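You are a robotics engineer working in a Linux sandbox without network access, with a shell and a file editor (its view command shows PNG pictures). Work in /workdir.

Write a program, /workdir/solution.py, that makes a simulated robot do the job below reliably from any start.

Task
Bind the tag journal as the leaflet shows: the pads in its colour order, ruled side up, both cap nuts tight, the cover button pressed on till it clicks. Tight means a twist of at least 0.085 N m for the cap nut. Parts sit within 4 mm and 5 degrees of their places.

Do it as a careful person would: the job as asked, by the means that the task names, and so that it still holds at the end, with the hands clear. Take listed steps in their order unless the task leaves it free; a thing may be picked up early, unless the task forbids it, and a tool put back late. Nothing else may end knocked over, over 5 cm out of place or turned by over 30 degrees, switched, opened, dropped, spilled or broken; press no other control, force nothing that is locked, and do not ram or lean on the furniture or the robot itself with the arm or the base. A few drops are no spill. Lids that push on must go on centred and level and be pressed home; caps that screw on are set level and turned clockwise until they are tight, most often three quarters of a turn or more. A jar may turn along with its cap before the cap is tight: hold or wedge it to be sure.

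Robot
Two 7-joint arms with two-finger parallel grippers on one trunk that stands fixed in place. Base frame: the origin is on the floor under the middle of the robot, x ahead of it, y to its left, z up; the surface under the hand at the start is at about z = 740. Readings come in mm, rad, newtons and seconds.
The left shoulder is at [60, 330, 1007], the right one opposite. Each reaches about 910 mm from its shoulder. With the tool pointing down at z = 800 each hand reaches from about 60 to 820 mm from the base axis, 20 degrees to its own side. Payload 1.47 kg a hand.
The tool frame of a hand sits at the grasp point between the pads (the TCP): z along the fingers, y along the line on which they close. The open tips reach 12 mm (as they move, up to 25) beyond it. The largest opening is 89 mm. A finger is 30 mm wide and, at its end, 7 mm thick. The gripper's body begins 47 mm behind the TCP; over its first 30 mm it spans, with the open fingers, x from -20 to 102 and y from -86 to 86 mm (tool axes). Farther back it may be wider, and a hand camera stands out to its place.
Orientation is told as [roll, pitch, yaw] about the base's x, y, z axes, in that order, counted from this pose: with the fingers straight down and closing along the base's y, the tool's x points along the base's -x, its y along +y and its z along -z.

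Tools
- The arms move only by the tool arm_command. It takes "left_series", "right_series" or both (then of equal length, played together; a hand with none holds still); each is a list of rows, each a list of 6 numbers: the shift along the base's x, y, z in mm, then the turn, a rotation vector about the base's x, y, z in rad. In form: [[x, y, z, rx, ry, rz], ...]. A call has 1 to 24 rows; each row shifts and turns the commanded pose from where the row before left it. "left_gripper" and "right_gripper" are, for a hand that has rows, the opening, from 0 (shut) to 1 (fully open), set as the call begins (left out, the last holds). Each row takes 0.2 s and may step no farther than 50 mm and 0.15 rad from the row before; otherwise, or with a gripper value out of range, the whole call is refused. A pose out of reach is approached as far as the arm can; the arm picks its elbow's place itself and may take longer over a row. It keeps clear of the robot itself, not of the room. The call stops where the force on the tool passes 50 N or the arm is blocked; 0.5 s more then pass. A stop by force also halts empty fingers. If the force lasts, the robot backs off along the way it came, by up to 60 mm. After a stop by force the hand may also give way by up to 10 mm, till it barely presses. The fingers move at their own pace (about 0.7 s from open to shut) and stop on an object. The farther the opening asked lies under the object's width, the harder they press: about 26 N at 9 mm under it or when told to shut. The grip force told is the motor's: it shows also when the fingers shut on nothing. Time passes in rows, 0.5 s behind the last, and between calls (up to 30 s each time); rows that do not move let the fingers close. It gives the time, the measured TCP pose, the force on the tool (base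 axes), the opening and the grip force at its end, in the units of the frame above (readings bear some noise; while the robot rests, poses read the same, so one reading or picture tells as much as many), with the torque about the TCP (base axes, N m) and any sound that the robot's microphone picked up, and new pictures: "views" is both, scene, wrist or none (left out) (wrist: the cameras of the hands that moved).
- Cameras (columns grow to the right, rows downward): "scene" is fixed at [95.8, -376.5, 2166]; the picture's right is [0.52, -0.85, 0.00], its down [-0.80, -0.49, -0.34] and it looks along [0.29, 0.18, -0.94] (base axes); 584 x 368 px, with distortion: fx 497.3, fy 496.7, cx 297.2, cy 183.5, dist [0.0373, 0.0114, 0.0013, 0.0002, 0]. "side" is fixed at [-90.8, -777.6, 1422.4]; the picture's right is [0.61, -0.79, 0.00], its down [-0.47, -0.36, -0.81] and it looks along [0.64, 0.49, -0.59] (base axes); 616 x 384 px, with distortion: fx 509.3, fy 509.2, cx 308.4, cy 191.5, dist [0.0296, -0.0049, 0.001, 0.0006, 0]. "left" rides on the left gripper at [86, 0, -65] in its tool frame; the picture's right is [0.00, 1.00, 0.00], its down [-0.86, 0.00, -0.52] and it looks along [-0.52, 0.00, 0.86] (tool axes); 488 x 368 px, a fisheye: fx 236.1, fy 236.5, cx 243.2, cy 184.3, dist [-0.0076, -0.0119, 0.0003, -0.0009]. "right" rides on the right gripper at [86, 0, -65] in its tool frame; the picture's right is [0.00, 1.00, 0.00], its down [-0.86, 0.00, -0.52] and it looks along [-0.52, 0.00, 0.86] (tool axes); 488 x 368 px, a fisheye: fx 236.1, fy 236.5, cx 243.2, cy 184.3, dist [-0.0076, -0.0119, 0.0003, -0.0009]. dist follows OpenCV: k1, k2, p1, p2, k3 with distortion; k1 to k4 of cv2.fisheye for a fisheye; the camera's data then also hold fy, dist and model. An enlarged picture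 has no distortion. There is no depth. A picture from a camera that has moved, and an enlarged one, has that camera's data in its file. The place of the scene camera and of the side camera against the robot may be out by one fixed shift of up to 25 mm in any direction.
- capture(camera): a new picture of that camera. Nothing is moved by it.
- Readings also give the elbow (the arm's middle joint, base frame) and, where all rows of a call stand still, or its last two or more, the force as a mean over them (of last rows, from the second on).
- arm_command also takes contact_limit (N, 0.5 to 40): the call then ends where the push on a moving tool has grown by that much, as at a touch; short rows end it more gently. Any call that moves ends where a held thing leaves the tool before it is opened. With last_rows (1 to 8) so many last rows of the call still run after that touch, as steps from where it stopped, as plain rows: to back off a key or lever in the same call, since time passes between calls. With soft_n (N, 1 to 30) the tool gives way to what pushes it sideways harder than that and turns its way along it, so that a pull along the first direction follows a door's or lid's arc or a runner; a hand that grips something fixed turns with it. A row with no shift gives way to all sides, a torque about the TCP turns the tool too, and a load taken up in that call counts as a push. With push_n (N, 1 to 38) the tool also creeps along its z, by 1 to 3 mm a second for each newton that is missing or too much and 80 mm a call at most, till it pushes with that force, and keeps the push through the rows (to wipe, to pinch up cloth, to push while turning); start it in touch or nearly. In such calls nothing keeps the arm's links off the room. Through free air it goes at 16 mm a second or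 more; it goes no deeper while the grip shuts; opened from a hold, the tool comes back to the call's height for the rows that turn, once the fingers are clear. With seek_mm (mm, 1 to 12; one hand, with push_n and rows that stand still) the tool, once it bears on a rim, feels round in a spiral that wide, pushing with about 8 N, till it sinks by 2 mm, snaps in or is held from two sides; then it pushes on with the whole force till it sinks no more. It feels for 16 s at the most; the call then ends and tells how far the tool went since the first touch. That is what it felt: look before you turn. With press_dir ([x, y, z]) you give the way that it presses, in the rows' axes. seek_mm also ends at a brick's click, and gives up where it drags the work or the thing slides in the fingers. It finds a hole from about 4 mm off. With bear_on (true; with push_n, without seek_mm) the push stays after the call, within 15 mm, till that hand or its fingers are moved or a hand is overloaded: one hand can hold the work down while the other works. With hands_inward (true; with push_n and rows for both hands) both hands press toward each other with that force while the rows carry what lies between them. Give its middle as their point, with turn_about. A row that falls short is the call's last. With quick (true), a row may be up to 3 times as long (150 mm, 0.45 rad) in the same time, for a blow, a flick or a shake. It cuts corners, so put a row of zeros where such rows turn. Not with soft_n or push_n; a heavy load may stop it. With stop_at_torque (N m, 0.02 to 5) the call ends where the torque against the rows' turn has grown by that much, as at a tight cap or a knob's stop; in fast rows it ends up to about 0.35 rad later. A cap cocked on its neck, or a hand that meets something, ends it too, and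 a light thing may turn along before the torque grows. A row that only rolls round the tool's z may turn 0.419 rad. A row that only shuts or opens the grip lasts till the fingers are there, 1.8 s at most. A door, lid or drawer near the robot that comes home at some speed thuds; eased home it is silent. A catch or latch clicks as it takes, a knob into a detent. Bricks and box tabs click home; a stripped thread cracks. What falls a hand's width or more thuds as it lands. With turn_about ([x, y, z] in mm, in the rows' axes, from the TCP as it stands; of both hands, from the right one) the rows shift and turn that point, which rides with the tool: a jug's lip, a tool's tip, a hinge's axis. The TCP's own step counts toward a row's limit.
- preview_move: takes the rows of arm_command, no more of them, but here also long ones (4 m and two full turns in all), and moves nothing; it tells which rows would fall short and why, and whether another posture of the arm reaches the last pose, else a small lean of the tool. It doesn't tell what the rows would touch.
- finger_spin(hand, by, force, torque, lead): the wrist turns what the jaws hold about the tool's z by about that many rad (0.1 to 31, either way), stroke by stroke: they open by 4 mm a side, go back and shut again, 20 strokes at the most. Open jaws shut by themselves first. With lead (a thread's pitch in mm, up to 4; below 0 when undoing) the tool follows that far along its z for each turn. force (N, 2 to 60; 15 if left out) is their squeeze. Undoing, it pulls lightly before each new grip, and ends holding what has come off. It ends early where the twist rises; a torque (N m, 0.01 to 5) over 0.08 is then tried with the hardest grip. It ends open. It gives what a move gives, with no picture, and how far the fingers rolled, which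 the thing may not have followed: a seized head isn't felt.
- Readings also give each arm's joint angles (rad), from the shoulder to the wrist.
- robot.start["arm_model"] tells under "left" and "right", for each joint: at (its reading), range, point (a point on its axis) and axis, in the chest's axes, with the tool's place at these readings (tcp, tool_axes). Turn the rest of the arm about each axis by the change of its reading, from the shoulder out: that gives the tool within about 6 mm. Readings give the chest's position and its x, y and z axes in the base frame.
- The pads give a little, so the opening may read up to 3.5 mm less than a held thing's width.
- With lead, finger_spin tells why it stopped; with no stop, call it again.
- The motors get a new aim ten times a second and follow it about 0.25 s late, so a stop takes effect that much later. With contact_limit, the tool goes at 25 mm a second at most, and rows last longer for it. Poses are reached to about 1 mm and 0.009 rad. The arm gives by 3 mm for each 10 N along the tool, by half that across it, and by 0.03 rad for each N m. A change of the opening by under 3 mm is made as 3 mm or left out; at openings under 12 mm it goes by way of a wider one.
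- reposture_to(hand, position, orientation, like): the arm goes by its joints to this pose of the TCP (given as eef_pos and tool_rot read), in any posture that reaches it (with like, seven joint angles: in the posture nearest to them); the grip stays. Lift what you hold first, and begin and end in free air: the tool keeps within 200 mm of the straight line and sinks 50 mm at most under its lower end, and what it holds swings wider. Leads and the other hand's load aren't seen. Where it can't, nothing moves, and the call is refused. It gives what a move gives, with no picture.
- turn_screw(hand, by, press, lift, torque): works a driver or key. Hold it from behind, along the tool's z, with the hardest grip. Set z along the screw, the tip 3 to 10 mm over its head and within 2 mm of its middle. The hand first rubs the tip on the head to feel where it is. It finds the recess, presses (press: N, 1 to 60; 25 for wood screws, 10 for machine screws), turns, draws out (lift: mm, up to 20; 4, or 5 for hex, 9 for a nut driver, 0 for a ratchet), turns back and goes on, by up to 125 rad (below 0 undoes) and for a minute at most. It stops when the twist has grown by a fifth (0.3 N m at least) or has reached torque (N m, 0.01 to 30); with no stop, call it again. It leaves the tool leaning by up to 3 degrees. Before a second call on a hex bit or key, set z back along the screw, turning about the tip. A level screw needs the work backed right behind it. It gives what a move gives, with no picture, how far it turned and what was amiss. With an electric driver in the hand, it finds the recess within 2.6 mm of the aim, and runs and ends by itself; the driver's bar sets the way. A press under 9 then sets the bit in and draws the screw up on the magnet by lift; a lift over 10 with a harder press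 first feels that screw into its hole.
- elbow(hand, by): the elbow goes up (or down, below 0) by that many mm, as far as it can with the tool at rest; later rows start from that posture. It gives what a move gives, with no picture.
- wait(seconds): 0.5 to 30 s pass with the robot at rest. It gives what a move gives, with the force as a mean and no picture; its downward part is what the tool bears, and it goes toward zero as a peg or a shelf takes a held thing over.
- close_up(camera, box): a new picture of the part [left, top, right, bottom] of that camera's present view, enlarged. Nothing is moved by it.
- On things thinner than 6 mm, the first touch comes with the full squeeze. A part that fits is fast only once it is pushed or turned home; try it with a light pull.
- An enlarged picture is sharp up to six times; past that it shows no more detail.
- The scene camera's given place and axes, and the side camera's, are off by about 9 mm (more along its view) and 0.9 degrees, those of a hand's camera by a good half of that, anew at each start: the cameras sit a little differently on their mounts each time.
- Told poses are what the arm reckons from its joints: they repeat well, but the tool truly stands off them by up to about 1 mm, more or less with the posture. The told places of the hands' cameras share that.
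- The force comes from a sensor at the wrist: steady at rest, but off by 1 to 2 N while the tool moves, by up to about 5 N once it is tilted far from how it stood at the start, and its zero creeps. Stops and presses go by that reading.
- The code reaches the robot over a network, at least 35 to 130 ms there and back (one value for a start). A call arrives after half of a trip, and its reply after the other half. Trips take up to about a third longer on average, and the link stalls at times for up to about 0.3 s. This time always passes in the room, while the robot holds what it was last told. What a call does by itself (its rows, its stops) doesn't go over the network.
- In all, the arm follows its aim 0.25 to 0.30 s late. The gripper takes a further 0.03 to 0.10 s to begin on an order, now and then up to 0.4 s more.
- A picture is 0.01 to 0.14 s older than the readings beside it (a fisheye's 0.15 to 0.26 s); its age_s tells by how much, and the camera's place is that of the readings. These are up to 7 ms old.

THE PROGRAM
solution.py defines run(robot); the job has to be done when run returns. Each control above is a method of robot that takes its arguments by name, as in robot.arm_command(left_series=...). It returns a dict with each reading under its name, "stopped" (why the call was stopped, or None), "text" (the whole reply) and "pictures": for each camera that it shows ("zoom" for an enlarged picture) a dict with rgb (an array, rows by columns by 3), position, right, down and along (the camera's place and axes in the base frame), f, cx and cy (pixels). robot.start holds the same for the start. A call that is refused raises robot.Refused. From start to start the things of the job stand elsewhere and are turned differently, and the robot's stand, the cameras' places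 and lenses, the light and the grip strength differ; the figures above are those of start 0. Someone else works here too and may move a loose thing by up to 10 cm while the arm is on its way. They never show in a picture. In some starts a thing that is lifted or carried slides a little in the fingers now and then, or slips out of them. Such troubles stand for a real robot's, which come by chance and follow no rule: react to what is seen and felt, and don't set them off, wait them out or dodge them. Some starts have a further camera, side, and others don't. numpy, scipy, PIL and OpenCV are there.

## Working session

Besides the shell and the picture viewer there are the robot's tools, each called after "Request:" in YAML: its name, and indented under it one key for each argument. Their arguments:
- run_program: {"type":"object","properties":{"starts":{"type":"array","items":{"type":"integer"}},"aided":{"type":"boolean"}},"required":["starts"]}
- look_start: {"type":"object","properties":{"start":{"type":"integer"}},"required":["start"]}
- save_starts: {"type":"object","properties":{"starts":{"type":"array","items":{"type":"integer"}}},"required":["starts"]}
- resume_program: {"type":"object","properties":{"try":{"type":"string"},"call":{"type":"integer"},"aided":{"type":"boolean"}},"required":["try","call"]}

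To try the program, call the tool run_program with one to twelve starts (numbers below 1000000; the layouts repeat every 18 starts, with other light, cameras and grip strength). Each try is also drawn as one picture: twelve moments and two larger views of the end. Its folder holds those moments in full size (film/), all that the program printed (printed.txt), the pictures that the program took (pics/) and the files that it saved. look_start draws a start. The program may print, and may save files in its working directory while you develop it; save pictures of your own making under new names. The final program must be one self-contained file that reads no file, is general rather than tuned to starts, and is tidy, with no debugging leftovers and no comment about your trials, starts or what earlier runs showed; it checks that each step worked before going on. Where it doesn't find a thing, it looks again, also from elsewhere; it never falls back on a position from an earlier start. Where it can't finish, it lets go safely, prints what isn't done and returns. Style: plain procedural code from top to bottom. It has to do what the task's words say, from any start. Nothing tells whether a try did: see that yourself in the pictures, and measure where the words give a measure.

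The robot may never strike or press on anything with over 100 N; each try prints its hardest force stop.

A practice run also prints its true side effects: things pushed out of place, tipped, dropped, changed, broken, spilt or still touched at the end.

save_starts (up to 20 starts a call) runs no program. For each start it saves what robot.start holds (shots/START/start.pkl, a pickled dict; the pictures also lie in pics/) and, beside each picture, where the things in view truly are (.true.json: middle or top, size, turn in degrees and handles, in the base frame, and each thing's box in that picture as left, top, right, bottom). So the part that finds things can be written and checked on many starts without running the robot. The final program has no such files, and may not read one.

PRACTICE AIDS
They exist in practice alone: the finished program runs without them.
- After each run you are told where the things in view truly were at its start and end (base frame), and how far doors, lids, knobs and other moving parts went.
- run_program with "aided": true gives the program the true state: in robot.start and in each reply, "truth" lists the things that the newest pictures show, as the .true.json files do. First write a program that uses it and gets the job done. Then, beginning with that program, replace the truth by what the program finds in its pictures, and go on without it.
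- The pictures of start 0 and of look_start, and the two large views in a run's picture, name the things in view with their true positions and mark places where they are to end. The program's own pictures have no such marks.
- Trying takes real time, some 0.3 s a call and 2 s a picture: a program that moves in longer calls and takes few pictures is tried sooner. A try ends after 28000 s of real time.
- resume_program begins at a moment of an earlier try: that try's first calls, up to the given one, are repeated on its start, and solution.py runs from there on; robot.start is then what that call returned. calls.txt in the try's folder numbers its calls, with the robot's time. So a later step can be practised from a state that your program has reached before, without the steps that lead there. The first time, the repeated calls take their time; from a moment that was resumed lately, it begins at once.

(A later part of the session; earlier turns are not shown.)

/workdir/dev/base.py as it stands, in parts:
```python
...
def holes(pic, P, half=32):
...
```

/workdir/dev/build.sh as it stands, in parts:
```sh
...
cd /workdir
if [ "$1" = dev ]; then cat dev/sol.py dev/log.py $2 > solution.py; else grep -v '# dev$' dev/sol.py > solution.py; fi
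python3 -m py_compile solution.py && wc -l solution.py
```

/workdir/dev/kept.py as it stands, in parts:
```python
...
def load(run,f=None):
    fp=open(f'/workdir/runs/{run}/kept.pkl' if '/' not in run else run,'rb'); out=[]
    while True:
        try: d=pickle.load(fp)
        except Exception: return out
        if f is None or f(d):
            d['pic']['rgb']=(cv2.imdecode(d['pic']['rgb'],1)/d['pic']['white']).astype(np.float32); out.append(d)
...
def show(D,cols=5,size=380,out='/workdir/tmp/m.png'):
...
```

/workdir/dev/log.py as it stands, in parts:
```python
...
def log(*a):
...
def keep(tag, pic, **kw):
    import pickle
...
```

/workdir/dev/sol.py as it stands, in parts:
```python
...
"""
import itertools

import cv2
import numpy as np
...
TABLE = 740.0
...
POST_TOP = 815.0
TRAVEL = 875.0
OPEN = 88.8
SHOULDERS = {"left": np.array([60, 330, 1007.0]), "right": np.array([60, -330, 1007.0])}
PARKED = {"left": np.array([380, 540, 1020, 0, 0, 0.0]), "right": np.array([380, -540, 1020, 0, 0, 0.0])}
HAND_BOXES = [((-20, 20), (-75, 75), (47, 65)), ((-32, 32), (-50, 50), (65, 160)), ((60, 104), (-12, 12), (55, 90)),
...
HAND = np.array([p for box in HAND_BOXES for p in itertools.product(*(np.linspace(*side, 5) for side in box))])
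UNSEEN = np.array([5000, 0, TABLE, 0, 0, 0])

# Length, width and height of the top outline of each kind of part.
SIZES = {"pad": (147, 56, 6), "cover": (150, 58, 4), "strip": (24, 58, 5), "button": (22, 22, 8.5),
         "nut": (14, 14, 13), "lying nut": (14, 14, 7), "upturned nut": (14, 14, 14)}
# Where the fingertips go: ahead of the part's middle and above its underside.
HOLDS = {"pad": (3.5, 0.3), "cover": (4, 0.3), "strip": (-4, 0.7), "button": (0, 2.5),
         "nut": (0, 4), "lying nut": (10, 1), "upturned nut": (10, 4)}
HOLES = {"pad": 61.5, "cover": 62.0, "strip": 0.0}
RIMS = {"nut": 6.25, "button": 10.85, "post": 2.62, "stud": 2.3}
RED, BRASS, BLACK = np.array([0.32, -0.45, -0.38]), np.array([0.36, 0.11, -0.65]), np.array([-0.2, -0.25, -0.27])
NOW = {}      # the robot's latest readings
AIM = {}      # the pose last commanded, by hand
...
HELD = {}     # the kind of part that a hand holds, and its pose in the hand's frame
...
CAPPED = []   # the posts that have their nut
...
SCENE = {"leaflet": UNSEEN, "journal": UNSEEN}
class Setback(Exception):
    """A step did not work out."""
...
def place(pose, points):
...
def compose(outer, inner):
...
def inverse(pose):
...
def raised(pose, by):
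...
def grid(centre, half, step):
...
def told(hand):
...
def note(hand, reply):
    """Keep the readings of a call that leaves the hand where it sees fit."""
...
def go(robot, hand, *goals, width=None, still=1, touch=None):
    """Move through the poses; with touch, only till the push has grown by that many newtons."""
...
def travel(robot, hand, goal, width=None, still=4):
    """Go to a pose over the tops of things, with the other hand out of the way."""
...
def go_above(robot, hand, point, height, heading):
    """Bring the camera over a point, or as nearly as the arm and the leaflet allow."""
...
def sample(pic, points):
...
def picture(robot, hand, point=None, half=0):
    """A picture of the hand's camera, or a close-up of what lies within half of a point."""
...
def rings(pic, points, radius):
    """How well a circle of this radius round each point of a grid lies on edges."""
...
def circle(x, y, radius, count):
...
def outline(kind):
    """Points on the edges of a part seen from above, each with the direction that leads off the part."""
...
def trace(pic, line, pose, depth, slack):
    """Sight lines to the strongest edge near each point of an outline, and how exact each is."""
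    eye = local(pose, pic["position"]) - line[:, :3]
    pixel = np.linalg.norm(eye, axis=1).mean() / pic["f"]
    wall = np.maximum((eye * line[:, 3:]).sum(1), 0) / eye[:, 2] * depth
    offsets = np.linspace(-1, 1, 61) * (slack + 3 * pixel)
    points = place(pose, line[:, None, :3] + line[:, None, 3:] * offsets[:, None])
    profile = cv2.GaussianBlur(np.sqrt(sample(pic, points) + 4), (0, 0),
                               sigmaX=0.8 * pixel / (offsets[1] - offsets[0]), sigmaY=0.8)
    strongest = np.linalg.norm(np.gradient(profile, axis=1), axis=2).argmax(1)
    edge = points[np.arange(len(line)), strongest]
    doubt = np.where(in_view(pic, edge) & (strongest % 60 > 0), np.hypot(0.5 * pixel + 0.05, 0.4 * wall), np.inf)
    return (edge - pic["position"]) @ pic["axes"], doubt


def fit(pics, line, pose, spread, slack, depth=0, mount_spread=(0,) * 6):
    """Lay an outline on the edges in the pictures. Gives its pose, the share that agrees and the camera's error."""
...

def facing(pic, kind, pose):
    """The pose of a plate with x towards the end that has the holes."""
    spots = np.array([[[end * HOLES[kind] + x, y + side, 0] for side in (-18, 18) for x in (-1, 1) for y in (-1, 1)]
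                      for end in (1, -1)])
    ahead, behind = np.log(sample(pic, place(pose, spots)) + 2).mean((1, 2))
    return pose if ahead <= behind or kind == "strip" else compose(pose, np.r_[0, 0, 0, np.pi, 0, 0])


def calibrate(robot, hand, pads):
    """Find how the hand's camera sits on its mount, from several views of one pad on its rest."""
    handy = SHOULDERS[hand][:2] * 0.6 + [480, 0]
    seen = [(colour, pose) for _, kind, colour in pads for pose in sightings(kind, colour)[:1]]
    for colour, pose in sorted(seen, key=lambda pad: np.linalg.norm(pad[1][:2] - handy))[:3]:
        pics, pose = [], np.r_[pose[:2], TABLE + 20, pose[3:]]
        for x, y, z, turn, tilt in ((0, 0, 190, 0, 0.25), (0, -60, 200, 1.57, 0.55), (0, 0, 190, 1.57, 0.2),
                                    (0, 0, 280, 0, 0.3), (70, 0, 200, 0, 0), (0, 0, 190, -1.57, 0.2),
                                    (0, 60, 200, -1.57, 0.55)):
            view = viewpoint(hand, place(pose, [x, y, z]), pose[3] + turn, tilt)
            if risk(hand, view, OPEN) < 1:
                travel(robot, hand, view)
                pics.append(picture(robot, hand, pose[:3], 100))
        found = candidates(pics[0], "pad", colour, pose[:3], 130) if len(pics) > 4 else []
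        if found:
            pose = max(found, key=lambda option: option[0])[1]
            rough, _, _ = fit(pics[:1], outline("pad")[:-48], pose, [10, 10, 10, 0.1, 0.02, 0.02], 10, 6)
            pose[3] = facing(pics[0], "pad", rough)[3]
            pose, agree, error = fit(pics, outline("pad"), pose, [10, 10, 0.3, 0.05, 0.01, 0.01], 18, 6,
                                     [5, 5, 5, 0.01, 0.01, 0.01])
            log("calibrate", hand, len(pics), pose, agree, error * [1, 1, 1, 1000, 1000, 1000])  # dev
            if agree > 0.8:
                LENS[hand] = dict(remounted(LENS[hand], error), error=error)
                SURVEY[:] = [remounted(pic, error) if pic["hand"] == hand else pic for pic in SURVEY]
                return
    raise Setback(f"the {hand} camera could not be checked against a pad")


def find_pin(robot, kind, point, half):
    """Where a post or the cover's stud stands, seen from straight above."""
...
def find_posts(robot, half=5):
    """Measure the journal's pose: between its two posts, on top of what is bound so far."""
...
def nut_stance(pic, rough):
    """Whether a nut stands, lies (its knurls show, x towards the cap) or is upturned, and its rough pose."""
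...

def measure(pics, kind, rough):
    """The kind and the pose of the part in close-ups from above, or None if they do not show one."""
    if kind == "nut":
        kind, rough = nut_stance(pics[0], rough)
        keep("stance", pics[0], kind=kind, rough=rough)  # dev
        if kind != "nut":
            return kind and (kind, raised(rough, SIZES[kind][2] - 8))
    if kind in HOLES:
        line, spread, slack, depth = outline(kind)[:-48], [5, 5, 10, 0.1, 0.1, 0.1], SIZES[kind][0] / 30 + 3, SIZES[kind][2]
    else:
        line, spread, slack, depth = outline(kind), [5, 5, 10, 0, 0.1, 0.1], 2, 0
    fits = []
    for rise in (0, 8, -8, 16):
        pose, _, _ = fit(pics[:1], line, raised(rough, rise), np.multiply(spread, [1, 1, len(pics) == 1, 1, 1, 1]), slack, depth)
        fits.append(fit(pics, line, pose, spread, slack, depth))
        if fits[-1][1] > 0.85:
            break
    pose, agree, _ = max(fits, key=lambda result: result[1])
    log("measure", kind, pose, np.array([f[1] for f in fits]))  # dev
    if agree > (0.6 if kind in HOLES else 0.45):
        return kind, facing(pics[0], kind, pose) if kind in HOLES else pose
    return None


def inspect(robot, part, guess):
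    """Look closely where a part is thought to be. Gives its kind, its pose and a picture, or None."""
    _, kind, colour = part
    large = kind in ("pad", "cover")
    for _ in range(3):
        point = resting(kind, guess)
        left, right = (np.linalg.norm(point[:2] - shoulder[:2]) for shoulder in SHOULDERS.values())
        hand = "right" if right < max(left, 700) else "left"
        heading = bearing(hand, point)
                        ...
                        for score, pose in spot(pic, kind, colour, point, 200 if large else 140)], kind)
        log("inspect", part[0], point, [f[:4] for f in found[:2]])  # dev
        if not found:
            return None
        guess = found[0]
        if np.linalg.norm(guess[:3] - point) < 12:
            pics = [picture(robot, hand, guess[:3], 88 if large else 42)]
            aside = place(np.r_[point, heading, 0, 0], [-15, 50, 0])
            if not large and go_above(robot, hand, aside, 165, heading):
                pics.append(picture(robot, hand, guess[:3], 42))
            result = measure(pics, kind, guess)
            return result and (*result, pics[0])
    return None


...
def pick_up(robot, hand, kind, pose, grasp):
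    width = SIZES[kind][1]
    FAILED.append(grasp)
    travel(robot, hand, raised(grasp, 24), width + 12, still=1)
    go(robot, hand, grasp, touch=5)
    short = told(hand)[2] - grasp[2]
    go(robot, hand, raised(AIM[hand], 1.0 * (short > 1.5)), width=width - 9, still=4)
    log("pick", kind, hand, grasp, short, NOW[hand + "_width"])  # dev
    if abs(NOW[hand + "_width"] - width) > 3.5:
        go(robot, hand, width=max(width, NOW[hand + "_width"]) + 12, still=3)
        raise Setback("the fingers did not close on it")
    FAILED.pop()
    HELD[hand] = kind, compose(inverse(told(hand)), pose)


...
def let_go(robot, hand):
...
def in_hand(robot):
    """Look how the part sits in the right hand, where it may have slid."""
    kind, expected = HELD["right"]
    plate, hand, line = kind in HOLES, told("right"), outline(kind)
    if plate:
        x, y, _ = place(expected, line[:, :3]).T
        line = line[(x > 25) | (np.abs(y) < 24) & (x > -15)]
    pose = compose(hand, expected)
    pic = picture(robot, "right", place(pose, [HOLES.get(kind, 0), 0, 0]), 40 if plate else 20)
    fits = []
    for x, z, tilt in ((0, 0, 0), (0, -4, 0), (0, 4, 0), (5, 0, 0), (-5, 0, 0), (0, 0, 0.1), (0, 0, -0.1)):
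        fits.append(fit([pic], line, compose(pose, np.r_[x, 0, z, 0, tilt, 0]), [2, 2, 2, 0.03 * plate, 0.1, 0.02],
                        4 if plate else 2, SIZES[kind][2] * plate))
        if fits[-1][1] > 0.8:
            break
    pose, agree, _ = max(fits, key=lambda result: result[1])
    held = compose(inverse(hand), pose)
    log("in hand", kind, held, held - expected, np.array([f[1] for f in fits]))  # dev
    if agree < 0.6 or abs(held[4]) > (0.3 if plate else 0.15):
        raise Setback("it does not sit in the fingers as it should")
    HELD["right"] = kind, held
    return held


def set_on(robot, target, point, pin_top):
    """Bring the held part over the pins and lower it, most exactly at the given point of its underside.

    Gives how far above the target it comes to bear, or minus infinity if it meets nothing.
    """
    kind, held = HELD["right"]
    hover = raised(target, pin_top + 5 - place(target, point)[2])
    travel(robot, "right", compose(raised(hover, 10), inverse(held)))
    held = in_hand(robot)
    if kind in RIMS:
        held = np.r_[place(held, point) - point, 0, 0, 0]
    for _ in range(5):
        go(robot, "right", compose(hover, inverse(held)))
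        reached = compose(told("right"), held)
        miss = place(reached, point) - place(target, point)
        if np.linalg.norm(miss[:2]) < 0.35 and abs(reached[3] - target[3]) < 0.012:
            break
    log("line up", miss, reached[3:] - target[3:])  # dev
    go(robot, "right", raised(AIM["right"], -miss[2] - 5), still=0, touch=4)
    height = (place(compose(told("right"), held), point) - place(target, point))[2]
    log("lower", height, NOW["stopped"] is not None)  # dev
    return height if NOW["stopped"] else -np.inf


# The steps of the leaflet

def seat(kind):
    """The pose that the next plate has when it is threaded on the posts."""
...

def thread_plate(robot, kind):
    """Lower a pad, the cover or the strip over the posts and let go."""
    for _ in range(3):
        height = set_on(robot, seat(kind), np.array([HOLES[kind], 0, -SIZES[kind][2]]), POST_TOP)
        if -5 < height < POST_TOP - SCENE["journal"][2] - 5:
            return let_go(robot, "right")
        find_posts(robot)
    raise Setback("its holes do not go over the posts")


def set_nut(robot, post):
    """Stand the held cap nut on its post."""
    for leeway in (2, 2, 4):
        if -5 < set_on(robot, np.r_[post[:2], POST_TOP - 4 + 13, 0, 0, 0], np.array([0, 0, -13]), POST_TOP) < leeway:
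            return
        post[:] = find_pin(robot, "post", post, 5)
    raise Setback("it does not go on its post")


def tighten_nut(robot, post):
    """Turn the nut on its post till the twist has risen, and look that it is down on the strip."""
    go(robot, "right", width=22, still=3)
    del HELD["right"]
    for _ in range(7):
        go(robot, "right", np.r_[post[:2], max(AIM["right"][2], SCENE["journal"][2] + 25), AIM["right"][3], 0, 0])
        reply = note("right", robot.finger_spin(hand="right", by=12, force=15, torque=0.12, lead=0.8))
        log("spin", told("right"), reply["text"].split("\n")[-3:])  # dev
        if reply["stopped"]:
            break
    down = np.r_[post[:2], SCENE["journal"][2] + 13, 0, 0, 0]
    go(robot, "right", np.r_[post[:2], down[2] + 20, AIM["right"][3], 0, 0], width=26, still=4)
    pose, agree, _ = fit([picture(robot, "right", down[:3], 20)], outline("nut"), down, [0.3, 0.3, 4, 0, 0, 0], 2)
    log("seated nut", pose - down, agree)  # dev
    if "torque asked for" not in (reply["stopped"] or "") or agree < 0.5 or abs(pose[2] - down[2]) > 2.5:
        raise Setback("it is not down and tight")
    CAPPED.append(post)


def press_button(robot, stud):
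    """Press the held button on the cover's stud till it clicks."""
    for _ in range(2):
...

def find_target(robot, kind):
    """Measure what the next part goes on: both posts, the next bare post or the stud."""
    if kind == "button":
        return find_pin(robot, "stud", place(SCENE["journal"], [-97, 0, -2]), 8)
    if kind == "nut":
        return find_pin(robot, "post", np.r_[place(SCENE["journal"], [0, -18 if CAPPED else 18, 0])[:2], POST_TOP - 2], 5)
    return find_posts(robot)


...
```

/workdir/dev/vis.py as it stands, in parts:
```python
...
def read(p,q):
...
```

View /workdir/tmp/m.png

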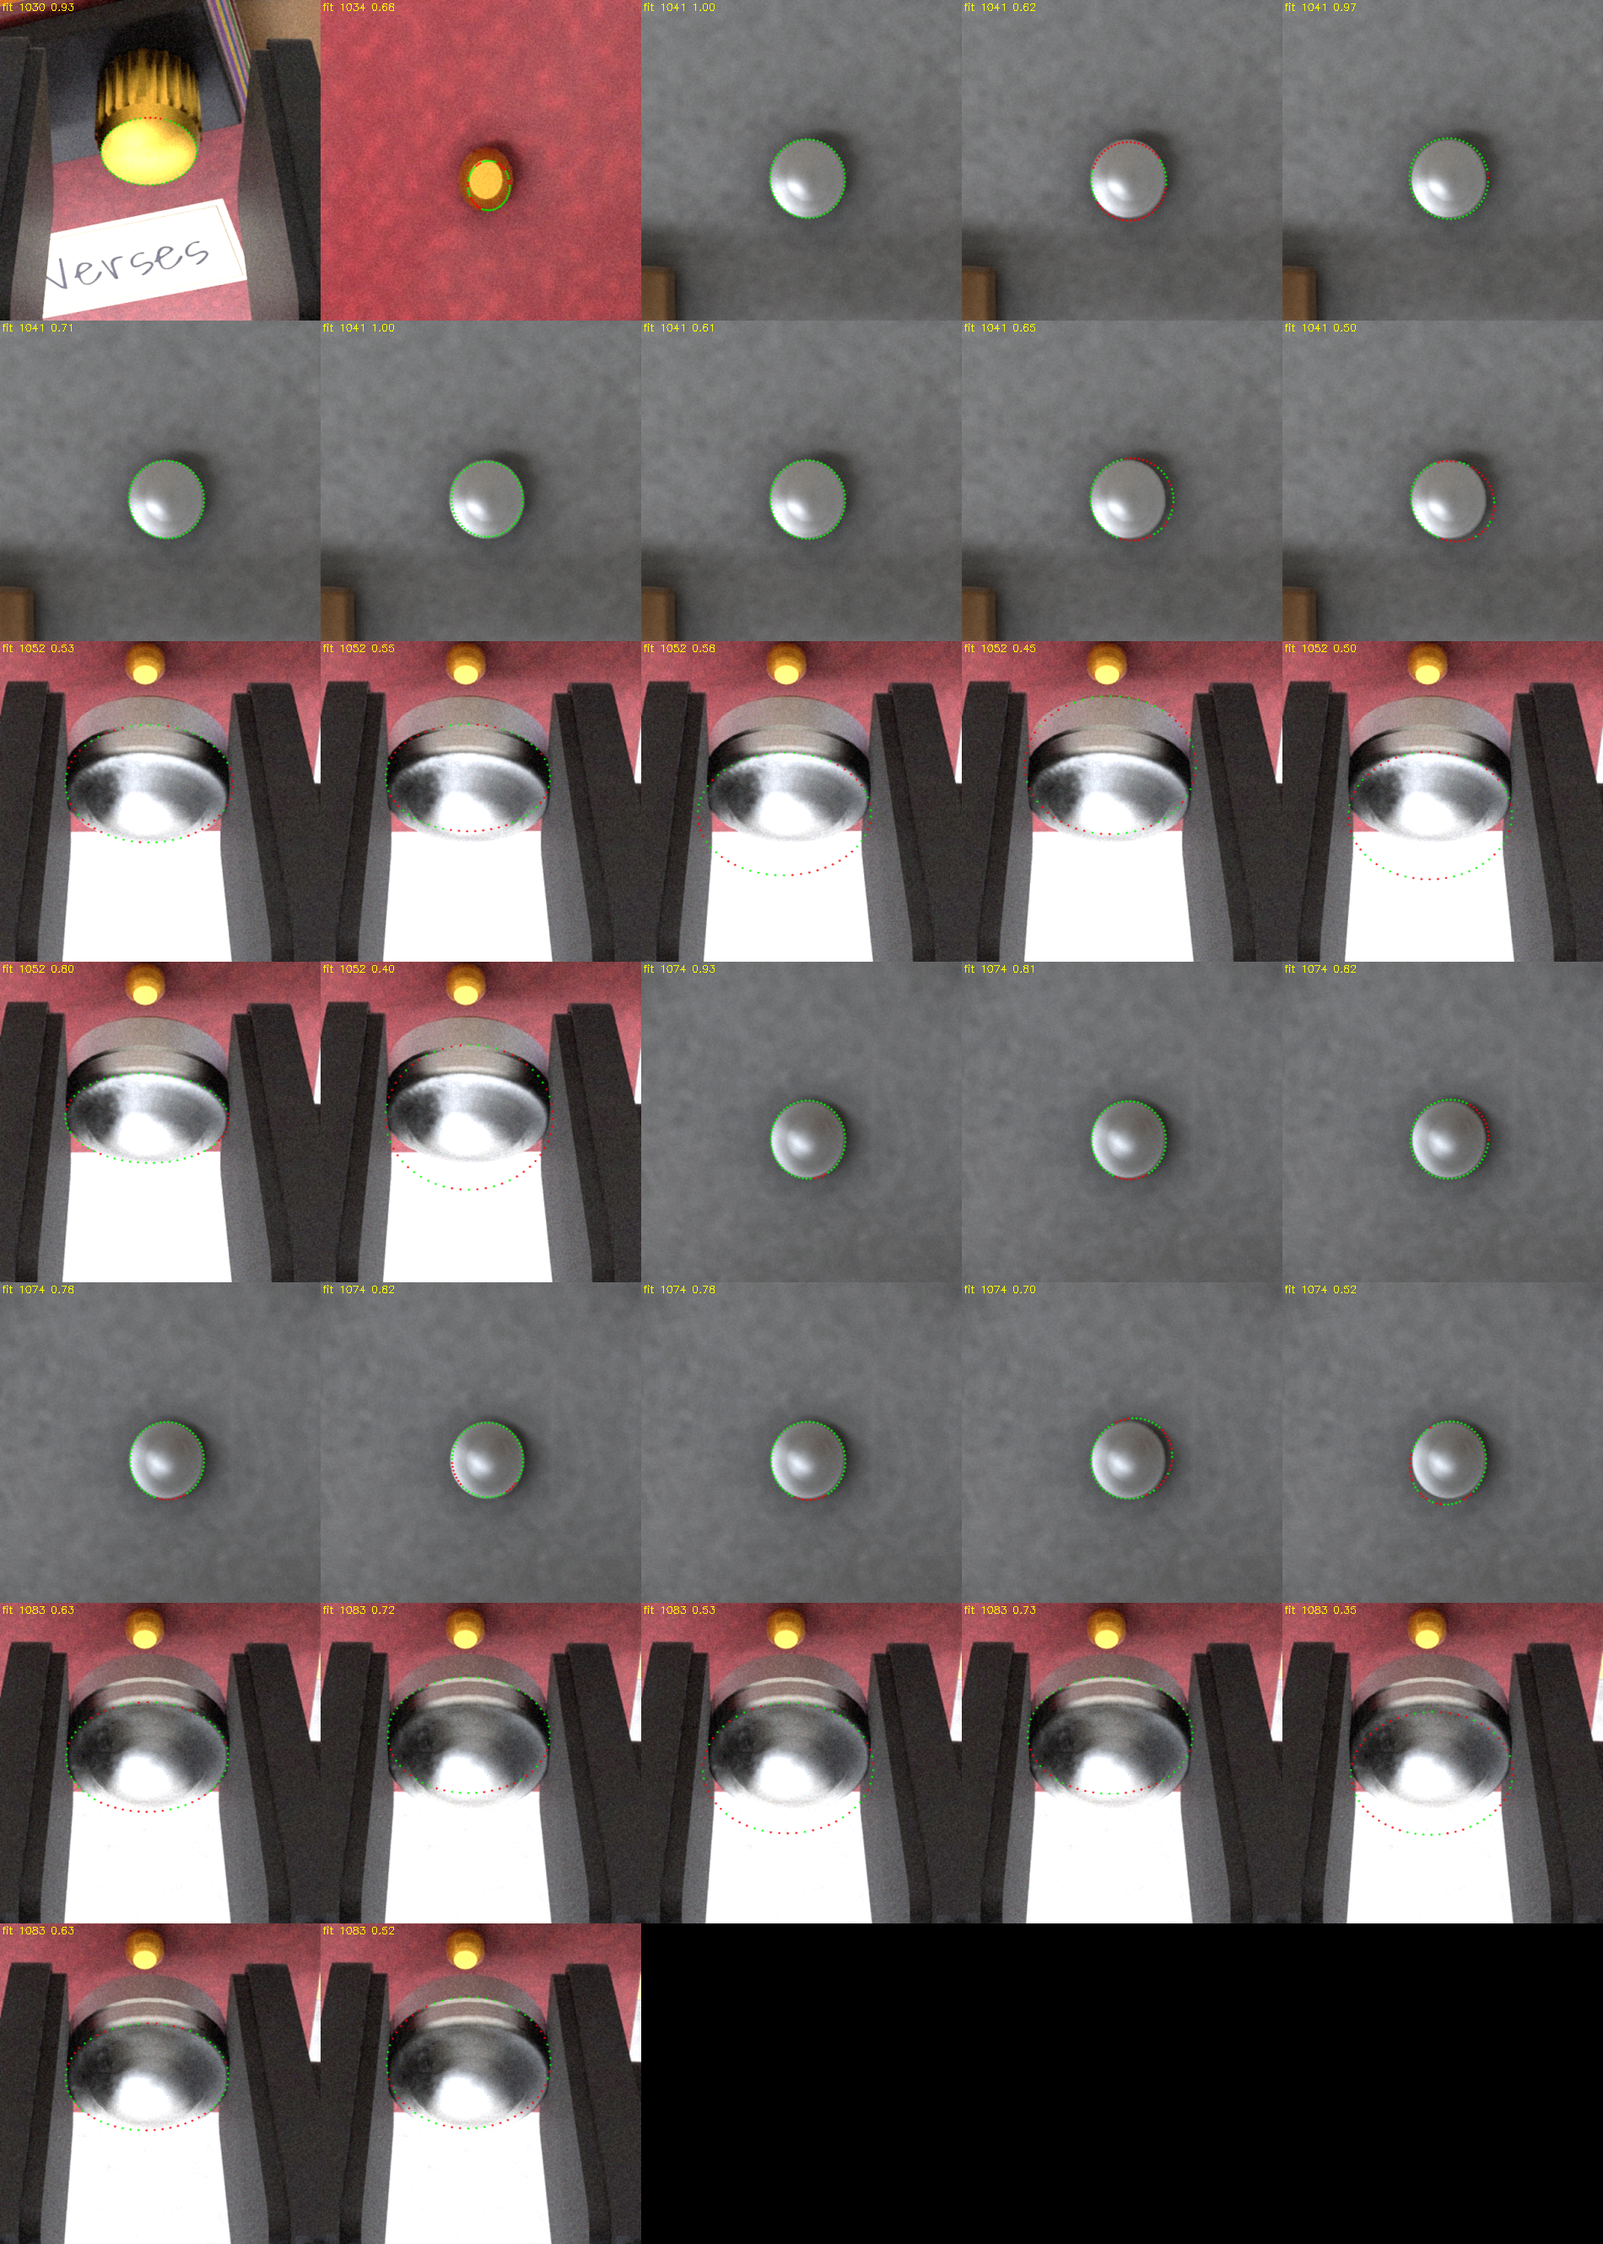

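```bash
cd /workdir && python3 - <<'E'
s=open('dev/sol.py').read()
def sub(a,new):
    global s
    assert s.count(a)==1,(a,s.count(a)); s=s.replace(a,new)
sub('''    strongest = np.linalg.norm(np.gradient(profile, axis=1), axis=2).argmax(1)
''','''    strength = np.linalg.norm(np.gradient(profile, axis=1), axis=2)
    if depth:
        tint = np.log(profile / np.median(profile[:, 0], 0))
        alike = np.exp(-((tint - 0.75 * tint.mean(-1, keepdims=True)) ** 2).sum(-1) / 0.012)
        strength *= 0.1 + alike[:, np.searchsorted(offsets, offsets - 3 * pixel)]
    strongest = strength.argmax(1)
''')
sub('''    """Sight lines to the strongest edge near each point of an outline, and how exact each is."""''',
'''    """Sight lines to the strongest edge near each point of an outline, and how exact each is.

    For a plate, which has walls of some depth, edges count most where its own colour ends.
    """''')
i=s.index('def facing'); j=s.index('def calibrate')
s=s[:i]+'''def facing(pic, kind, pose):
    """The pose of a plate with x towards the end that has the holes."""
    marks = []
    for end in (HOLES[kind], -HOLES[kind]):
        right, between, left = (np.log(sample(pic, place(pose, grid([end, y, 0], 3, 1))) + 2) for y in (-18, 0, 18))
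        marks.append(min(np.abs(side - np.median(between, (0, 1))).mean() for side in (left, right)))
    log("facing", np.array(marks))  # dev
    return pose if marks[0] >= marks[1] else compose(pose, np.r_[0, 0, 0, np.pi, 0, 0])


'''+s[j:]
open('dev/sol.py','w').write(s)
E
cat > tmp/t4.py <<'E'
import sys; sys.path.insert(0,'dev')
from kept import *
import sol
M=[]
sol.log=lambda *a:M.append(a)
for r in sys.argv[1:]:
    seen=set()
    for d in load(r,lambda d:d['tag']=='fit' and d['depth'] in (6,4) and d['slack']>7 and d['slack']<9):
        if d['t'] in seen: continue
        seen.add(d['t']); kind='pad' if d['depth']==6 else 'cover'
        pose,ag,_=fit([d['pic']],d['line'],d['pose'],d['spread'][:6],d['slack'],d['depth'])
        f=facing(d['pic'],kind,pose); m=M[-1][1]
        odd=ag<0.9 or np.abs(pose-d['end']).max()>0.8 or m.max()<3*m.min() or m.max()<0.2
        if odd: print(r[4:],round(d['t']),kind,d['end'],round(d['agree'].mean(),2),'->',pose,round(ag,2),m)
    print(r,len(seen))
E
python3 tmp/t4.py 019_start3 019_start7 019_start12 019_start14 018_start14
cat > tmp/t5.py <<'E'
import sys; sys.path.insert(0,'dev')
from kept import *
for r in ('019_start3','019_start7','019_start12','019_start14'):
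    for d in load(r,lambda d:d['tag']=='fit' and len(d['line'])==60 and abs(np.hypot(*d['line'][0,:2])-2.3)<.01)[:1]:
        pts=grid(d['end'],8,0.1)
        print(r,[(rad,round(rings(d['pic'],pts,rad)[40:-40,40:-40].max(),2)) for rad in (1.6,1.8,2,2.2,2.6,2.8,3,3.2)])
        for rad,z in ((1.8,1),(3,-1)):
            p,a,_=fit([d['pic']],circle(0,0,rad,60),raised(d['end'],z),[1,1,0,0,0,0],0.4); print('   ',rad,p[:3],a)
E
python3 tmp/t5.py
```

```text
start3 228 pad [ 562.69 -199.38  778.59    0.      0.      0.23] 0.81 -> [ 564.97 -198.47  772.85    0.      0.      0.  ] 0.97 [0.69 0.02]
start3 245 pad [ 562.88 -195.44  777.39   -0.03    0.     -0.17] 0.74 -> [ 565.42 -196.11  772.55   -0.03    0.      0.02] 0.97 [0.72 0.02]
start3 262 pad [ 563.13 -195.49  777.58   -0.03    0.     -0.19] 0.75 -> [ 565.7  -196.28  772.75   -0.03    0.      0.01] 0.94 [0.71 0.02]
start3 330 pad [ 565.36 -197.95  786.95    0.     -0.01   -0.01] 0.85 -> [ 565.75 -198.    784.63    0.      0.     -0.01] 0.94 [0.78 0.02]
start3 386 pad [ 566.04 -197.81  799.98   -0.01   -0.04    0.01] 0.78 -> [ 566.35 -198.08  795.97    0.      0.      0.01] 0.98 [0.61 0.03]
start3 548 cover [317.79 -38.41 742.18  -0.69   0.     0.01] 1.0 -> [317.78 -38.42 742.2   -0.69   0.     0.01] 1.0 [0.19 0.04]
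start3 645 cover [317.81 -38.28 742.55  -0.7    0.     0.01] 1.0 -> [317.81 -38.28 742.55  -0.7    0.     0.01] 1.0 [0.19 0.04]
start3 746 cover [317.1  -39.01 741.97  -0.69   0.     0.01] 1.0 -> [317.1  -39.01 741.99  -0.69   0.     0.01] 1.0 [0.19 0.03]
start3 815 cover [ 358.69 -161.85  742.83    0.71   -0.08    0.02] 0.83 -> [ 356.91 -162.95  742.08    0.7    -0.      0.01] 1.0 [0.04 0.32]
start3 874 cover [319.96 -36.46 742.24  -1.39   0.    -0.  ] 1.0 -> [319.96 -36.46 742.2   -1.39   0.    -0.01] 1.0 [0.18 0.04]
start3 1029 cover [319.48 -36.01 742.11  -1.4    0.    -0.  ] 1.0 -> [319.46 -36.   742.1   -1.4    0.    -0.  ] 1.0 [0.2  0.04]
start3 1083 cover [ 385.23 -160.41  742.56    0.      0.      0.  ] 1.0 -> [ 385.23 -160.41  742.57    0.      0.      0.  ] 1.0 [0.19 0.03]
start3 1273 cover [ 385.17 -160.84  742.44    0.      0.      0.  ] 1.0 -> [ 385.17 -160.85  742.43    0.      0.      0.  ] 1.0 [0.19 0.03]
start3 1402 cover [319.84 -36.45 742.27  -1.39   0.    -0.01] 1.0 -> [319.83 -36.43 742.26  -1.39   0.    -0.01] 1.0 [0.19 0.04]
019_start3 43
start7 150 pad [ 566.74 -200.04  762.15    0.      0.01    0.  ] 0.89 -> [ 566.75 -200.04  762.12    0.      0.01    0.  ] 0.9 [0.57 0.01]
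start7 209 pad [ 564.01 -200.48  781.     -0.      0.01    0.24] 0.82 -> [ 567.6  -199.49  773.76   -0.      0.02   -0.01] 0.97 [0.52 0.01]
start7 224 pad [ 564.47 -195.62  779.33   -0.04    0.     -0.18] 0.7 -> [ 566.96 -196.41  773.78   -0.04    0.01    0.01] 0.97 [0.56 0.01]
start7 240 pad [ 563.39 -195.25  781.92   -0.04    0.01   -0.26] 0.77 -> [ 566.92 -196.38  773.93   -0.04    0.01   -0.01] 0.98 [0.55 0.01]
start7 315 pad [ 567.38 -200.86  790.23    0.      0.01    0.18] 0.8 -> [ 567.63 -200.11  785.79    0.      0.01   -0.01] 0.98 [0.64 0.02]
start7 331 pad [ 567.26 -196.48  787.64   -0.04   -0.01   -0.02] 0.85 -> [ 567.71 -196.44  785.68   -0.04   -0.     -0.02] 0.91 [0.65 0.02]
start7 528 cover [ 357.05 -181.96  743.76    0.71   -0.06    0.01] 0.83 -> [ 355.41 -182.88  743.21    0.7     0.01   -0.01] 0.99 [0.03 0.24]
start7 563 cover [319.88  60.   743.41  -0.7   -0.     0.01] 1.0 -> [319.85  60.02 743.33  -0.7   -0.     0.01] 1.0 [0.17 0.03]
start7 742 cover [320.25  60.22 743.13  -0.71  -0.     0.  ] 1.0 -> [320.22  60.23 743.12  -0.71  -0.     0.  ] 1.0 [0.17 0.03]
019_start7 28
start12 285 pad [ 566.01 -201.28  786.82   -0.      0.01    0.08] 0.88 -> [ 566.66 -200.83  785.48   -0.      0.01   -0.03] 0.91 [0.62 0.03]
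start12 401 cover [ 314.77 -180.04  742.45   -0.01    0.     -0.01] 1.0 -> [ 314.77 -180.04  742.46   -0.01    0.     -0.01] 1.0 [0.19 0.04]
start12 506 cover [318.6   61.8  742.7   -0.7    0.01   0.01] 0.99 -> [318.59  61.81 742.65  -0.7    0.01   0.01] 1.0 [0.19 0.04]
019_start12 20
start14 255 pad [ 662.28 -200.58  778.57    0.      0.01    0.22] 0.82 -> [ 665.07 -199.69  772.66    0.      0.     -0.01] 0.97 [0.58 0.02]
start14 273 pad [ 662.6  -195.18  778.27   -0.04    0.     -0.19] 0.77 -> [ 665.13 -195.9   772.62   -0.04    0.      0.01] 0.98 [0.61 0.02]
start14 380 pad [ 664.11 -198.69  786.56   -0.01   -0.01   -0.01] 0.85 -> [ 664.5  -198.73  784.82   -0.01    0.     -0.02] 0.89 [0.8  0.02]
start14 439 pad [ 666.06 -198.53  800.08   -0.01   -0.06   -0.01] 0.77 -> [ 665.54 -199.05  796.6    -0.     -0.      0.  ] 1.0 [0.62 0.02]
start14 496 cover [484.36 -99.38 742.19   0.01   0.    -0.  ] 1.0 -> [484.35 -99.37 742.18   0.01   0.    -0.  ] 1.0 [0.19 0.03]
start14 549 cover [485.17 -99.67 742.26   0.     0.    -0.  ] 1.0 -> [485.17 -99.66 742.25   0.     0.    -0.01] 1.0 [0.17 0.03]
start14 605 cover [435.84 -99.12 742.23   0.     0.    -0.  ] 1.0 -> [435.85 -99.13 742.23   0.     0.    -0.  ] 1.0 [0.19 0.03]
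start14 712 cover [436.35 -38.37 741.82  -0.7    0.    -0.  ] 1.0 -> [436.34 -38.38 741.83  -0.7    0.    -0.  ] 1.0 [0.17 0.03]
start14 741 cover [445.14 -45.01 742.43  -0.79   0.    -0.  ] 1.0 -> [445.11 -45.   742.41  -0.79   0.    -0.  ] 1.0 [0.19 0.03]
019_start14 28
018_start14 14
019_start3 [(1.6, np.float64(0.59)), (1.8, np.float64(0.95)), (2, np.float64(0.74)), (2.2, np.float64(0.57)), (2.6, np.float64(0.55)), (2.8, np.float64(0.66)), (3, np.float64(0.77)), (3.2, np.float64(0.57))]
    1.8 [ 530.29 -198.35  806.  ] 1.0
    3 [ 530.29 -198.35  804.  ] 1.0
019_start7 [(1.6, np.float64(0.57)), (1.8, np.float64(0.95)), (2, np.float64(0.8)), (2.2, np.float64(0.53)), (2.6, np.float64(0.54)), (2.8, np.float64(0.6)), (3, np.float64(0.76)), (3.2, np.float64(0.56))]
    1.8 [ 531.46 -198.78  806.  ] 1.0
    3 [ 531.48 -198.8   804.  ] 1.0
019_start12 [(1.6, np.float64(0.49)), (1.8, np.float64(0.91)), (2, np.float64(0.64)), (2.2, np.float64(0.44)), (2.6, np.float64(0.44)), (2.8, np.float64(0.48)), (3, np.float64(0.61)), (3.2, np.float64(0.44))]
    1.8 [ 531.78 -200.7   806.  ] 1.0
    3 [ 531.8  -200.73  804.  ] 1.0
019_start14 [(1.6, np.float64(0.61)), (1.8, np.float64(0.96)), (2, np.float64(0.76)), (2.2, np.float64(0.59)), (2.6, np.float64(0.57)), (2.8, np.float64(0.69)), (3, np.float64(0.8)), (3.2, np.float64(0.64))]
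    1.8 [ 628.16 -198.82  806.  ] 1.0
    3 [ 628.17 -198.84  804.  ] 1.0
```

```bash
cd /workdir && python3 - <<'E'
s=open('dev/sol.py').read()
def sub(a,new):
    global s
    assert s.count(a)==1,(a,s.count(a)); s=s.replace(a,new)
def rep(a,b,new):
    global s
    i=s.index(a); j=s.index(b,i); s=s[:i]+new+s[j:]
sub('"stud": 2.3}','"stud": 1.8}')
sub('place(SCENE["journal"], [-97, 0, -2])','place(SCENE["journal"], [-97, 0, -1])')
sub('import itertools\n','import itertools\nimport re\n')
rep('def measure(pics','def inspect','''def measure(pics, kind, rough):
    """The kind and the pose of the part in close-ups from above, or None if they do not show one."""
    if kind == "nut":
        kind, rough = nut_stance(pics[0], rough)
        keep("stance", pics[0], kind=kind, rough=rough)  # dev
        if kind != "nut":
            return kind and (kind, raised(rough, SIZES[kind][2] - 8))
    if kind in HOLES:
        line, spread, slack, depth = outline(kind)[:-48], [5, 5, 10, 0.1, 0.1, 0.1], SIZES[kind][0] / 30 + 3, SIZES[kind][2]
    else:
        line, spread, slack, depth = outline(kind), [5, 5, 10, 0, 0, 0], 2, 0
    fits = []
    for rise in (0, 8, -8, 16):
        fits.append(fit(pics[:1], line, raised(rough, rise), spread, slack, depth))
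        if len(pics) > 1:
            fits[-1] = fit(pics, line, fits[-1][0], spread, slack, depth)
        if fits[-1][1] > 0.85:
            break
    pose, agree, _ = max(fits, key=lambda result: result[1])
    log("measure", kind, pose, np.array([f[1] for f in fits]))  # dev
    if kind in HOLES:
        return (kind, facing(pics[0], kind, pose)) if agree > 0.6 else None
    pose[2] = max(pose[2], TABLE + SIZES[kind][2])
    if kind == "button" and 0.4 < agree < 0.8:
        return "leaning button", np.r_[pose[:2], rough[2] + 4, 0, 0, 0]
    return (kind, pose) if agree > 0.4 else None


''')
sub('if not large and go_above(','if kind in ("strip", "nut") and go_above(')
sub('"button": (22, 22, 8.5),\n         "nut": (14, 14, 13),','"button": (22, 22, 8.5),\n         "leaning button": (22, 22, 8.5), "nut": (14, 14, 13),')
sub('"button": (0, 2.5),\n         "nut": (0, 4),','"button": (0, 2),\n         "leaning button": (0, 0), "nut": (0, 4),')
sub('''    travel(robot, hand, raised(grasp, 24), width + 12, still=1)
''','''    travel(robot, hand, raised(grasp, 50), width + 12, still=1)
''')
sub('''    held = compose(inverse(hand), pose)
    log("in hand", kind, held, held - expected, np.array([f[1] for f in fits]))  # dev
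    if agree < 0.6 or abs(held[4]) > (0.3 if plate else 0.15):
        raise Setback("it does not sit in the fingers as it should")
    HELD["right"] = kind, held
    return held
''','''    held = compose(inverse(hand), pose)
    log("in hand", kind, held, held - expected, np.array([f[1] for f in fits]))  # dev
    if agree < 0.6 or abs(held[4]) > (0.3 if plate else 0.15):
        raise Setback("it does not sit in the fingers as it should")
    HELD["right"] = kind, held
''')
sub('''    HELD[hand] = kind, compose(inverse(told(hand)), pose)
''','''    HELD[hand] = kind, compose(inverse(told(hand)), pose)
''')
rep('def set_on','# The steps of the leaflet','''def set_on(robot, target, point, pin_top):
    """Bring the held part over the pins and lower it, most exactly at the given point of its underside.

    Gives how far above the target it comes to bear, or minus infinity if it meets nothing.
    """
    kind, held = HELD["right"]
    hover = raised(target, pin_top + 5 - place(target, point)[2])
    travel(robot, "right", compose(raised(hover, 10), inverse(held * BETWEEN_JAWS)))
    if kind != "button":
        in_hand(robot)
    held = HELD["right"][1] * BETWEEN_JAWS
    if kind in RIMS:
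        held = np.r_[place(held, point) - point, 0, 0, 0]
    for _ in range(5):
        go(robot, "right", compose(hover, inverse(held)))
        reached = compose(told("right"), held)
        miss = place(reached, point) - place(target, point)
        if np.linalg.norm(miss[:2]) < 0.35 and abs(reached[3] - target[3]) < 0.012:
            break
    log("line up", miss, reached[3:] - target[3:])  # dev
    go(robot, "right", raised(AIM["right"], -miss[2] - 5), still=0, touch=4)
    height = (place(compose(told("right"), held), point) - place(target, point))[2]
    log("lower", height, NOW["stopped"] is not None)  # dev
    return height if NOW["stopped"] else -np.inf


''')
sub('''UNSEEN = np''','''BETWEEN_JAWS = np.array([1, 0, 1, 0, 1, 0])   # the parts of a held thing's pose that the jaws leave free
NUDGES = ((0, 0), (0, 0), (0, 1.2), (0, -1.2), (1.2, 0), (-1.2, 0))
UNSEEN = np''')
rep('def thread_plate','def find_target','''def thread_plate(robot, kind):
    """Lower a pad, the cover or the strip over the posts and let go."""
    for nudge in NUDGES:
        target = seat(kind) + [*nudge, 0, 0, 0, 0]
        height = set_on(robot, target, np.array([HOLES[kind], 0, -SIZES[kind][2]]), POST_TOP)
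        if -5 < height < POST_TOP - SCENE["journal"][2] - 5:
            return let_go(robot, "right")
        find_posts(robot)
    raise Setback("its holes do not go over the posts")


def set_nut(robot, post):
    """Stand the held cap nut on its post."""
    for attempt, nudge in enumerate(NUDGES):
        target = np.r_[post[:2] + nudge, POST_TOP - 4 + 13, 0, 0, 0]
        if -5 < set_on(robot, target, np.array([0, 0, -13]), POST_TOP) < 2.2 + 0.3 * attempt:
            return
        post[:] = find_pin(robot, "post", post, 5)
    raise Setback("it does not go on its post")


def tighten_nut(robot, post):
    """Turn the nut on its post till the twist has risen, and look that it is down on the strip."""
    go(robot, "right", width=22, still=3)
    del HELD["right"]
    down, twists = np.r_[post[:2], SCENE["journal"][2] + 13, 0, 0, 0], []
    for _ in range(8):
        go(robot, "right", np.r_[post[:2], max(AIM["right"][2], down[2] + 12), AIM["right"][3], 0, 0])
        stopped = note("right", robot.finger_spin(hand="right", by=12, force=15, torque=TWIST, lead=0.8))["stopped"] or ""
        log("spin", told("right"), NOW["text"].split("\\n")[-3:])  # dev
        twists += [TWIST] * ("torque asked for" in stopped) + [float(n) for n in re.findall(r"([\\d.]+) N m", stopped)]
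        if TWIST in twists or len(twists) > 2 or "on nothing" in stopped:
            break
    go(robot, "right", np.r_[post[:2], down[2] + 20, AIM["right"][3], 0, 0], width=26, still=4)
    pose, agree, _ = fit([picture(robot, "right", down[:3], 20)], outline("nut"), down, [0.5, 0.5, 4, 0, 0, 0], 2)
    log("seated nut", pose - down, agree, twists)  # dev
    if max(twists, default=0) < 0.095 or agree < 0.5 or abs(pose[2] - down[2]) > 2.5:
        raise Setback("it is not down and tight")
    CAPPED.append(post)


def press_button(robot, stud):
    """Press the held button on the cover's stud till it clicks, or else holds against a light pull."""
    if set_on(robot, np.r_[stud[:2], stud[2] - 3 + 8.5, 0, 0, 0], np.array([0, 0, -8.5]), stud[2] + 1) < -5:
        stud[:] = find_pin(robot, "stud", stud, 8)
        raise Setback("it does not meet the stud")
    heard = NOW["text"]
    for push in ({"push_n": 13}, {"push_n": 20, "seek_mm": 5}, {"push_n": 30}):
        heard += note("right", robot.arm_command(right_series=[[0.0] * 6] * 8, **push))["text"]
        log("push", push, told("right"), NOW["text"].split("\\n")[-2:])  # dev
        if re.search("heard:.*(snap|click)", heard):
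            return let_go(robot, "right")
    pressed = AIM["right"]
    go(robot, "right", raised(pressed, 14), still=4)
    log("pull", NOW["right_wrist_force"])  # dev
    if NOW["right_wrist_force"][2] > -2.5:
        raise Setback("it does not click")
    go(robot, "right", pressed, touch=8)
    let_go(robot, "right")


''')
sub('OPEN = 88.8\n','OPEN = 88.8\nTWIST = 0.12\n')
open('dev/sol.py','w').write(s)
E
grep -n "pin stud" runs/019_start7/log.txt runs/019_start12/log.txt | head -2; grep -E " 123[0-9]\.| 124[0-4]\." runs/019_start7/calls.txt; grep -E " 10(2[89]|3[0-9])\." runs/019_start12/calls.txt;  grep -E " 100[0-4]\." runs/019_start7/calls.txt
cat > tmp/t6.py <<'E'
import sys; sys.path.insert(0,'dev')
from kept import *
import sol
sol.log=print
D=[]
for r in ('019_start3','019_start7','019_start12','019_start14'):
    seen=set()
    for d in load(r,lambda d:d['tag']=='fit' and len(d['line'])==60 and abs(np.hypot(*d['line'][0,:2])-10.85)<.01 and d['spread'][0]==5):
        if d['t'] in seen: continue
        seen.add(d['t']); print(r,round(d['t']),end=' '); res=measure([d['pic']],'button',d['pose'])
        if res: d['end']=res[1]
        del d['agree']; D.append(d)
show(D[:18],6,220)
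E
python3 tmp/t6.py
```

```text
runs/019_start7/log.txt:730:1235 pin stud [ 530.81 -198.77  805.  ] 0.81 0.7
runs/019_start12/log.txt:560:1034 pin stud [ 531.22 -201.04  805.  ] 0.77 0.68
608 1230.3 s finger_spin
609 1231.9 s arm_command
610 1232.0 s close_up
611 1235.0 s arm_command
612 1235.1 s close_up
613 1240.4 s arm_command
614 1240.5 s capture
615 1240.5 s close_up
616 1242.8 s arm_command
617 1242.8 s close_up
474 1028.8 s finger_spin
475 1030.4 s arm_command
476 1030.5 s close_up
477 1033.5 s arm_command
478 1033.6 s close_up
479 1037.5 s arm_command
480 1037.6 s capture
481 1037.7 s close_up
564 1001.3 s finger_spin
565 1002.9 s arm_command
566 1003.0 s close_up
567 1004.4 s arm_command
019_start3 1890 measure button [ 728.87 -261.54  747.58    0.      0.      0.  ] [1.]
019_start3 1913 measure button [ 730.41 -264.12  747.8     0.      0.      0.  ] [1.]
019_start3 1948 measure button [ 400.27 -141.93  746.17    0.      0.      0.  ] [0.93]
019_start3 2086 measure button [ 280.74 -621.94  721.78    0.      0.      0.  ] [0.5  0.33 0.4  0.43]
019_start3 2104 measure button [ 276.26 -618.6   748.99    0.      0.      0.  ] [0.52 0.38 0.4  0.38]
019_start3 2118 measure button [ 278.99 -627.64  741.58    0.      0.      0.  ] [0.43 0.45 0.33 0.33]
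019_start3 2139 measure button [ 273.06 -626.73  719.52    0.      0.      0.  ] [0.37 0.4  0.43 0.35]
019_start3 2207 measure button [ 335.98 -626.05  782.13    0.      0.      0.  ] [0.35 0.45 0.43 0.48]
019_start7 1243 measure button [ 669.07 -622.27  751.79    0.      0.      0.  ] [0.73 0.78 0.72 0.78]
019_start12 1041 measure button [ 687.51 -287.58  747.93    0.      0.      0.  ] [1.]
019_start12 1074 measure button [ 400.69 -159.91  746.8     0.      0.      0.  ] [0.93]
019_start12 1113 measure button [ 417.92 -206.57  734.46    0.      0.      0.  ] [0.47 0.5  0.5  0.52]
019_start12 1139 measure button [ 411.14 -203.76  732.15    0.      0.      0.  ] [0.53 0.55 0.5  0.53]
019_start12 1160 measure button [ 420.83 -207.74  739.8     0.      0.      0.  ] [0.53 0.47 0.52 0.38]
019_start12 1179 measure button [ 425.92 -204.22  723.68    0.      0.      0.  ] [0.58 0.38 0.53 0.53]
019_start12 1199 measure button [ 431.96 -199.93  738.18    0.      0.      0.  ] [0.33 0.48 0.6  0.35]
019_start12 1218 measure button [ 434.87 -190.43  745.45    0.      0.      0.  ] [0.37 0.4  0.48 0.43]
019_start12 1292 measure button [ 435.67 -193.11  743.62    0.      0.      0.  ] [0.5  0.53 0.5  0.48]
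019_start12 1311 measure button [ 431.93 -192.88  739.44    0.      0.      0.  ] [0.42 0.45 0.38 0.42]
019_start14 1246 measure button [ 763.45 -296.08  747.21    0.      0.      0.  ] [1.]
019_start14 1276 measure button [ 492.75 -279.97  746.62    0.      0.      0.  ] [1.]
```

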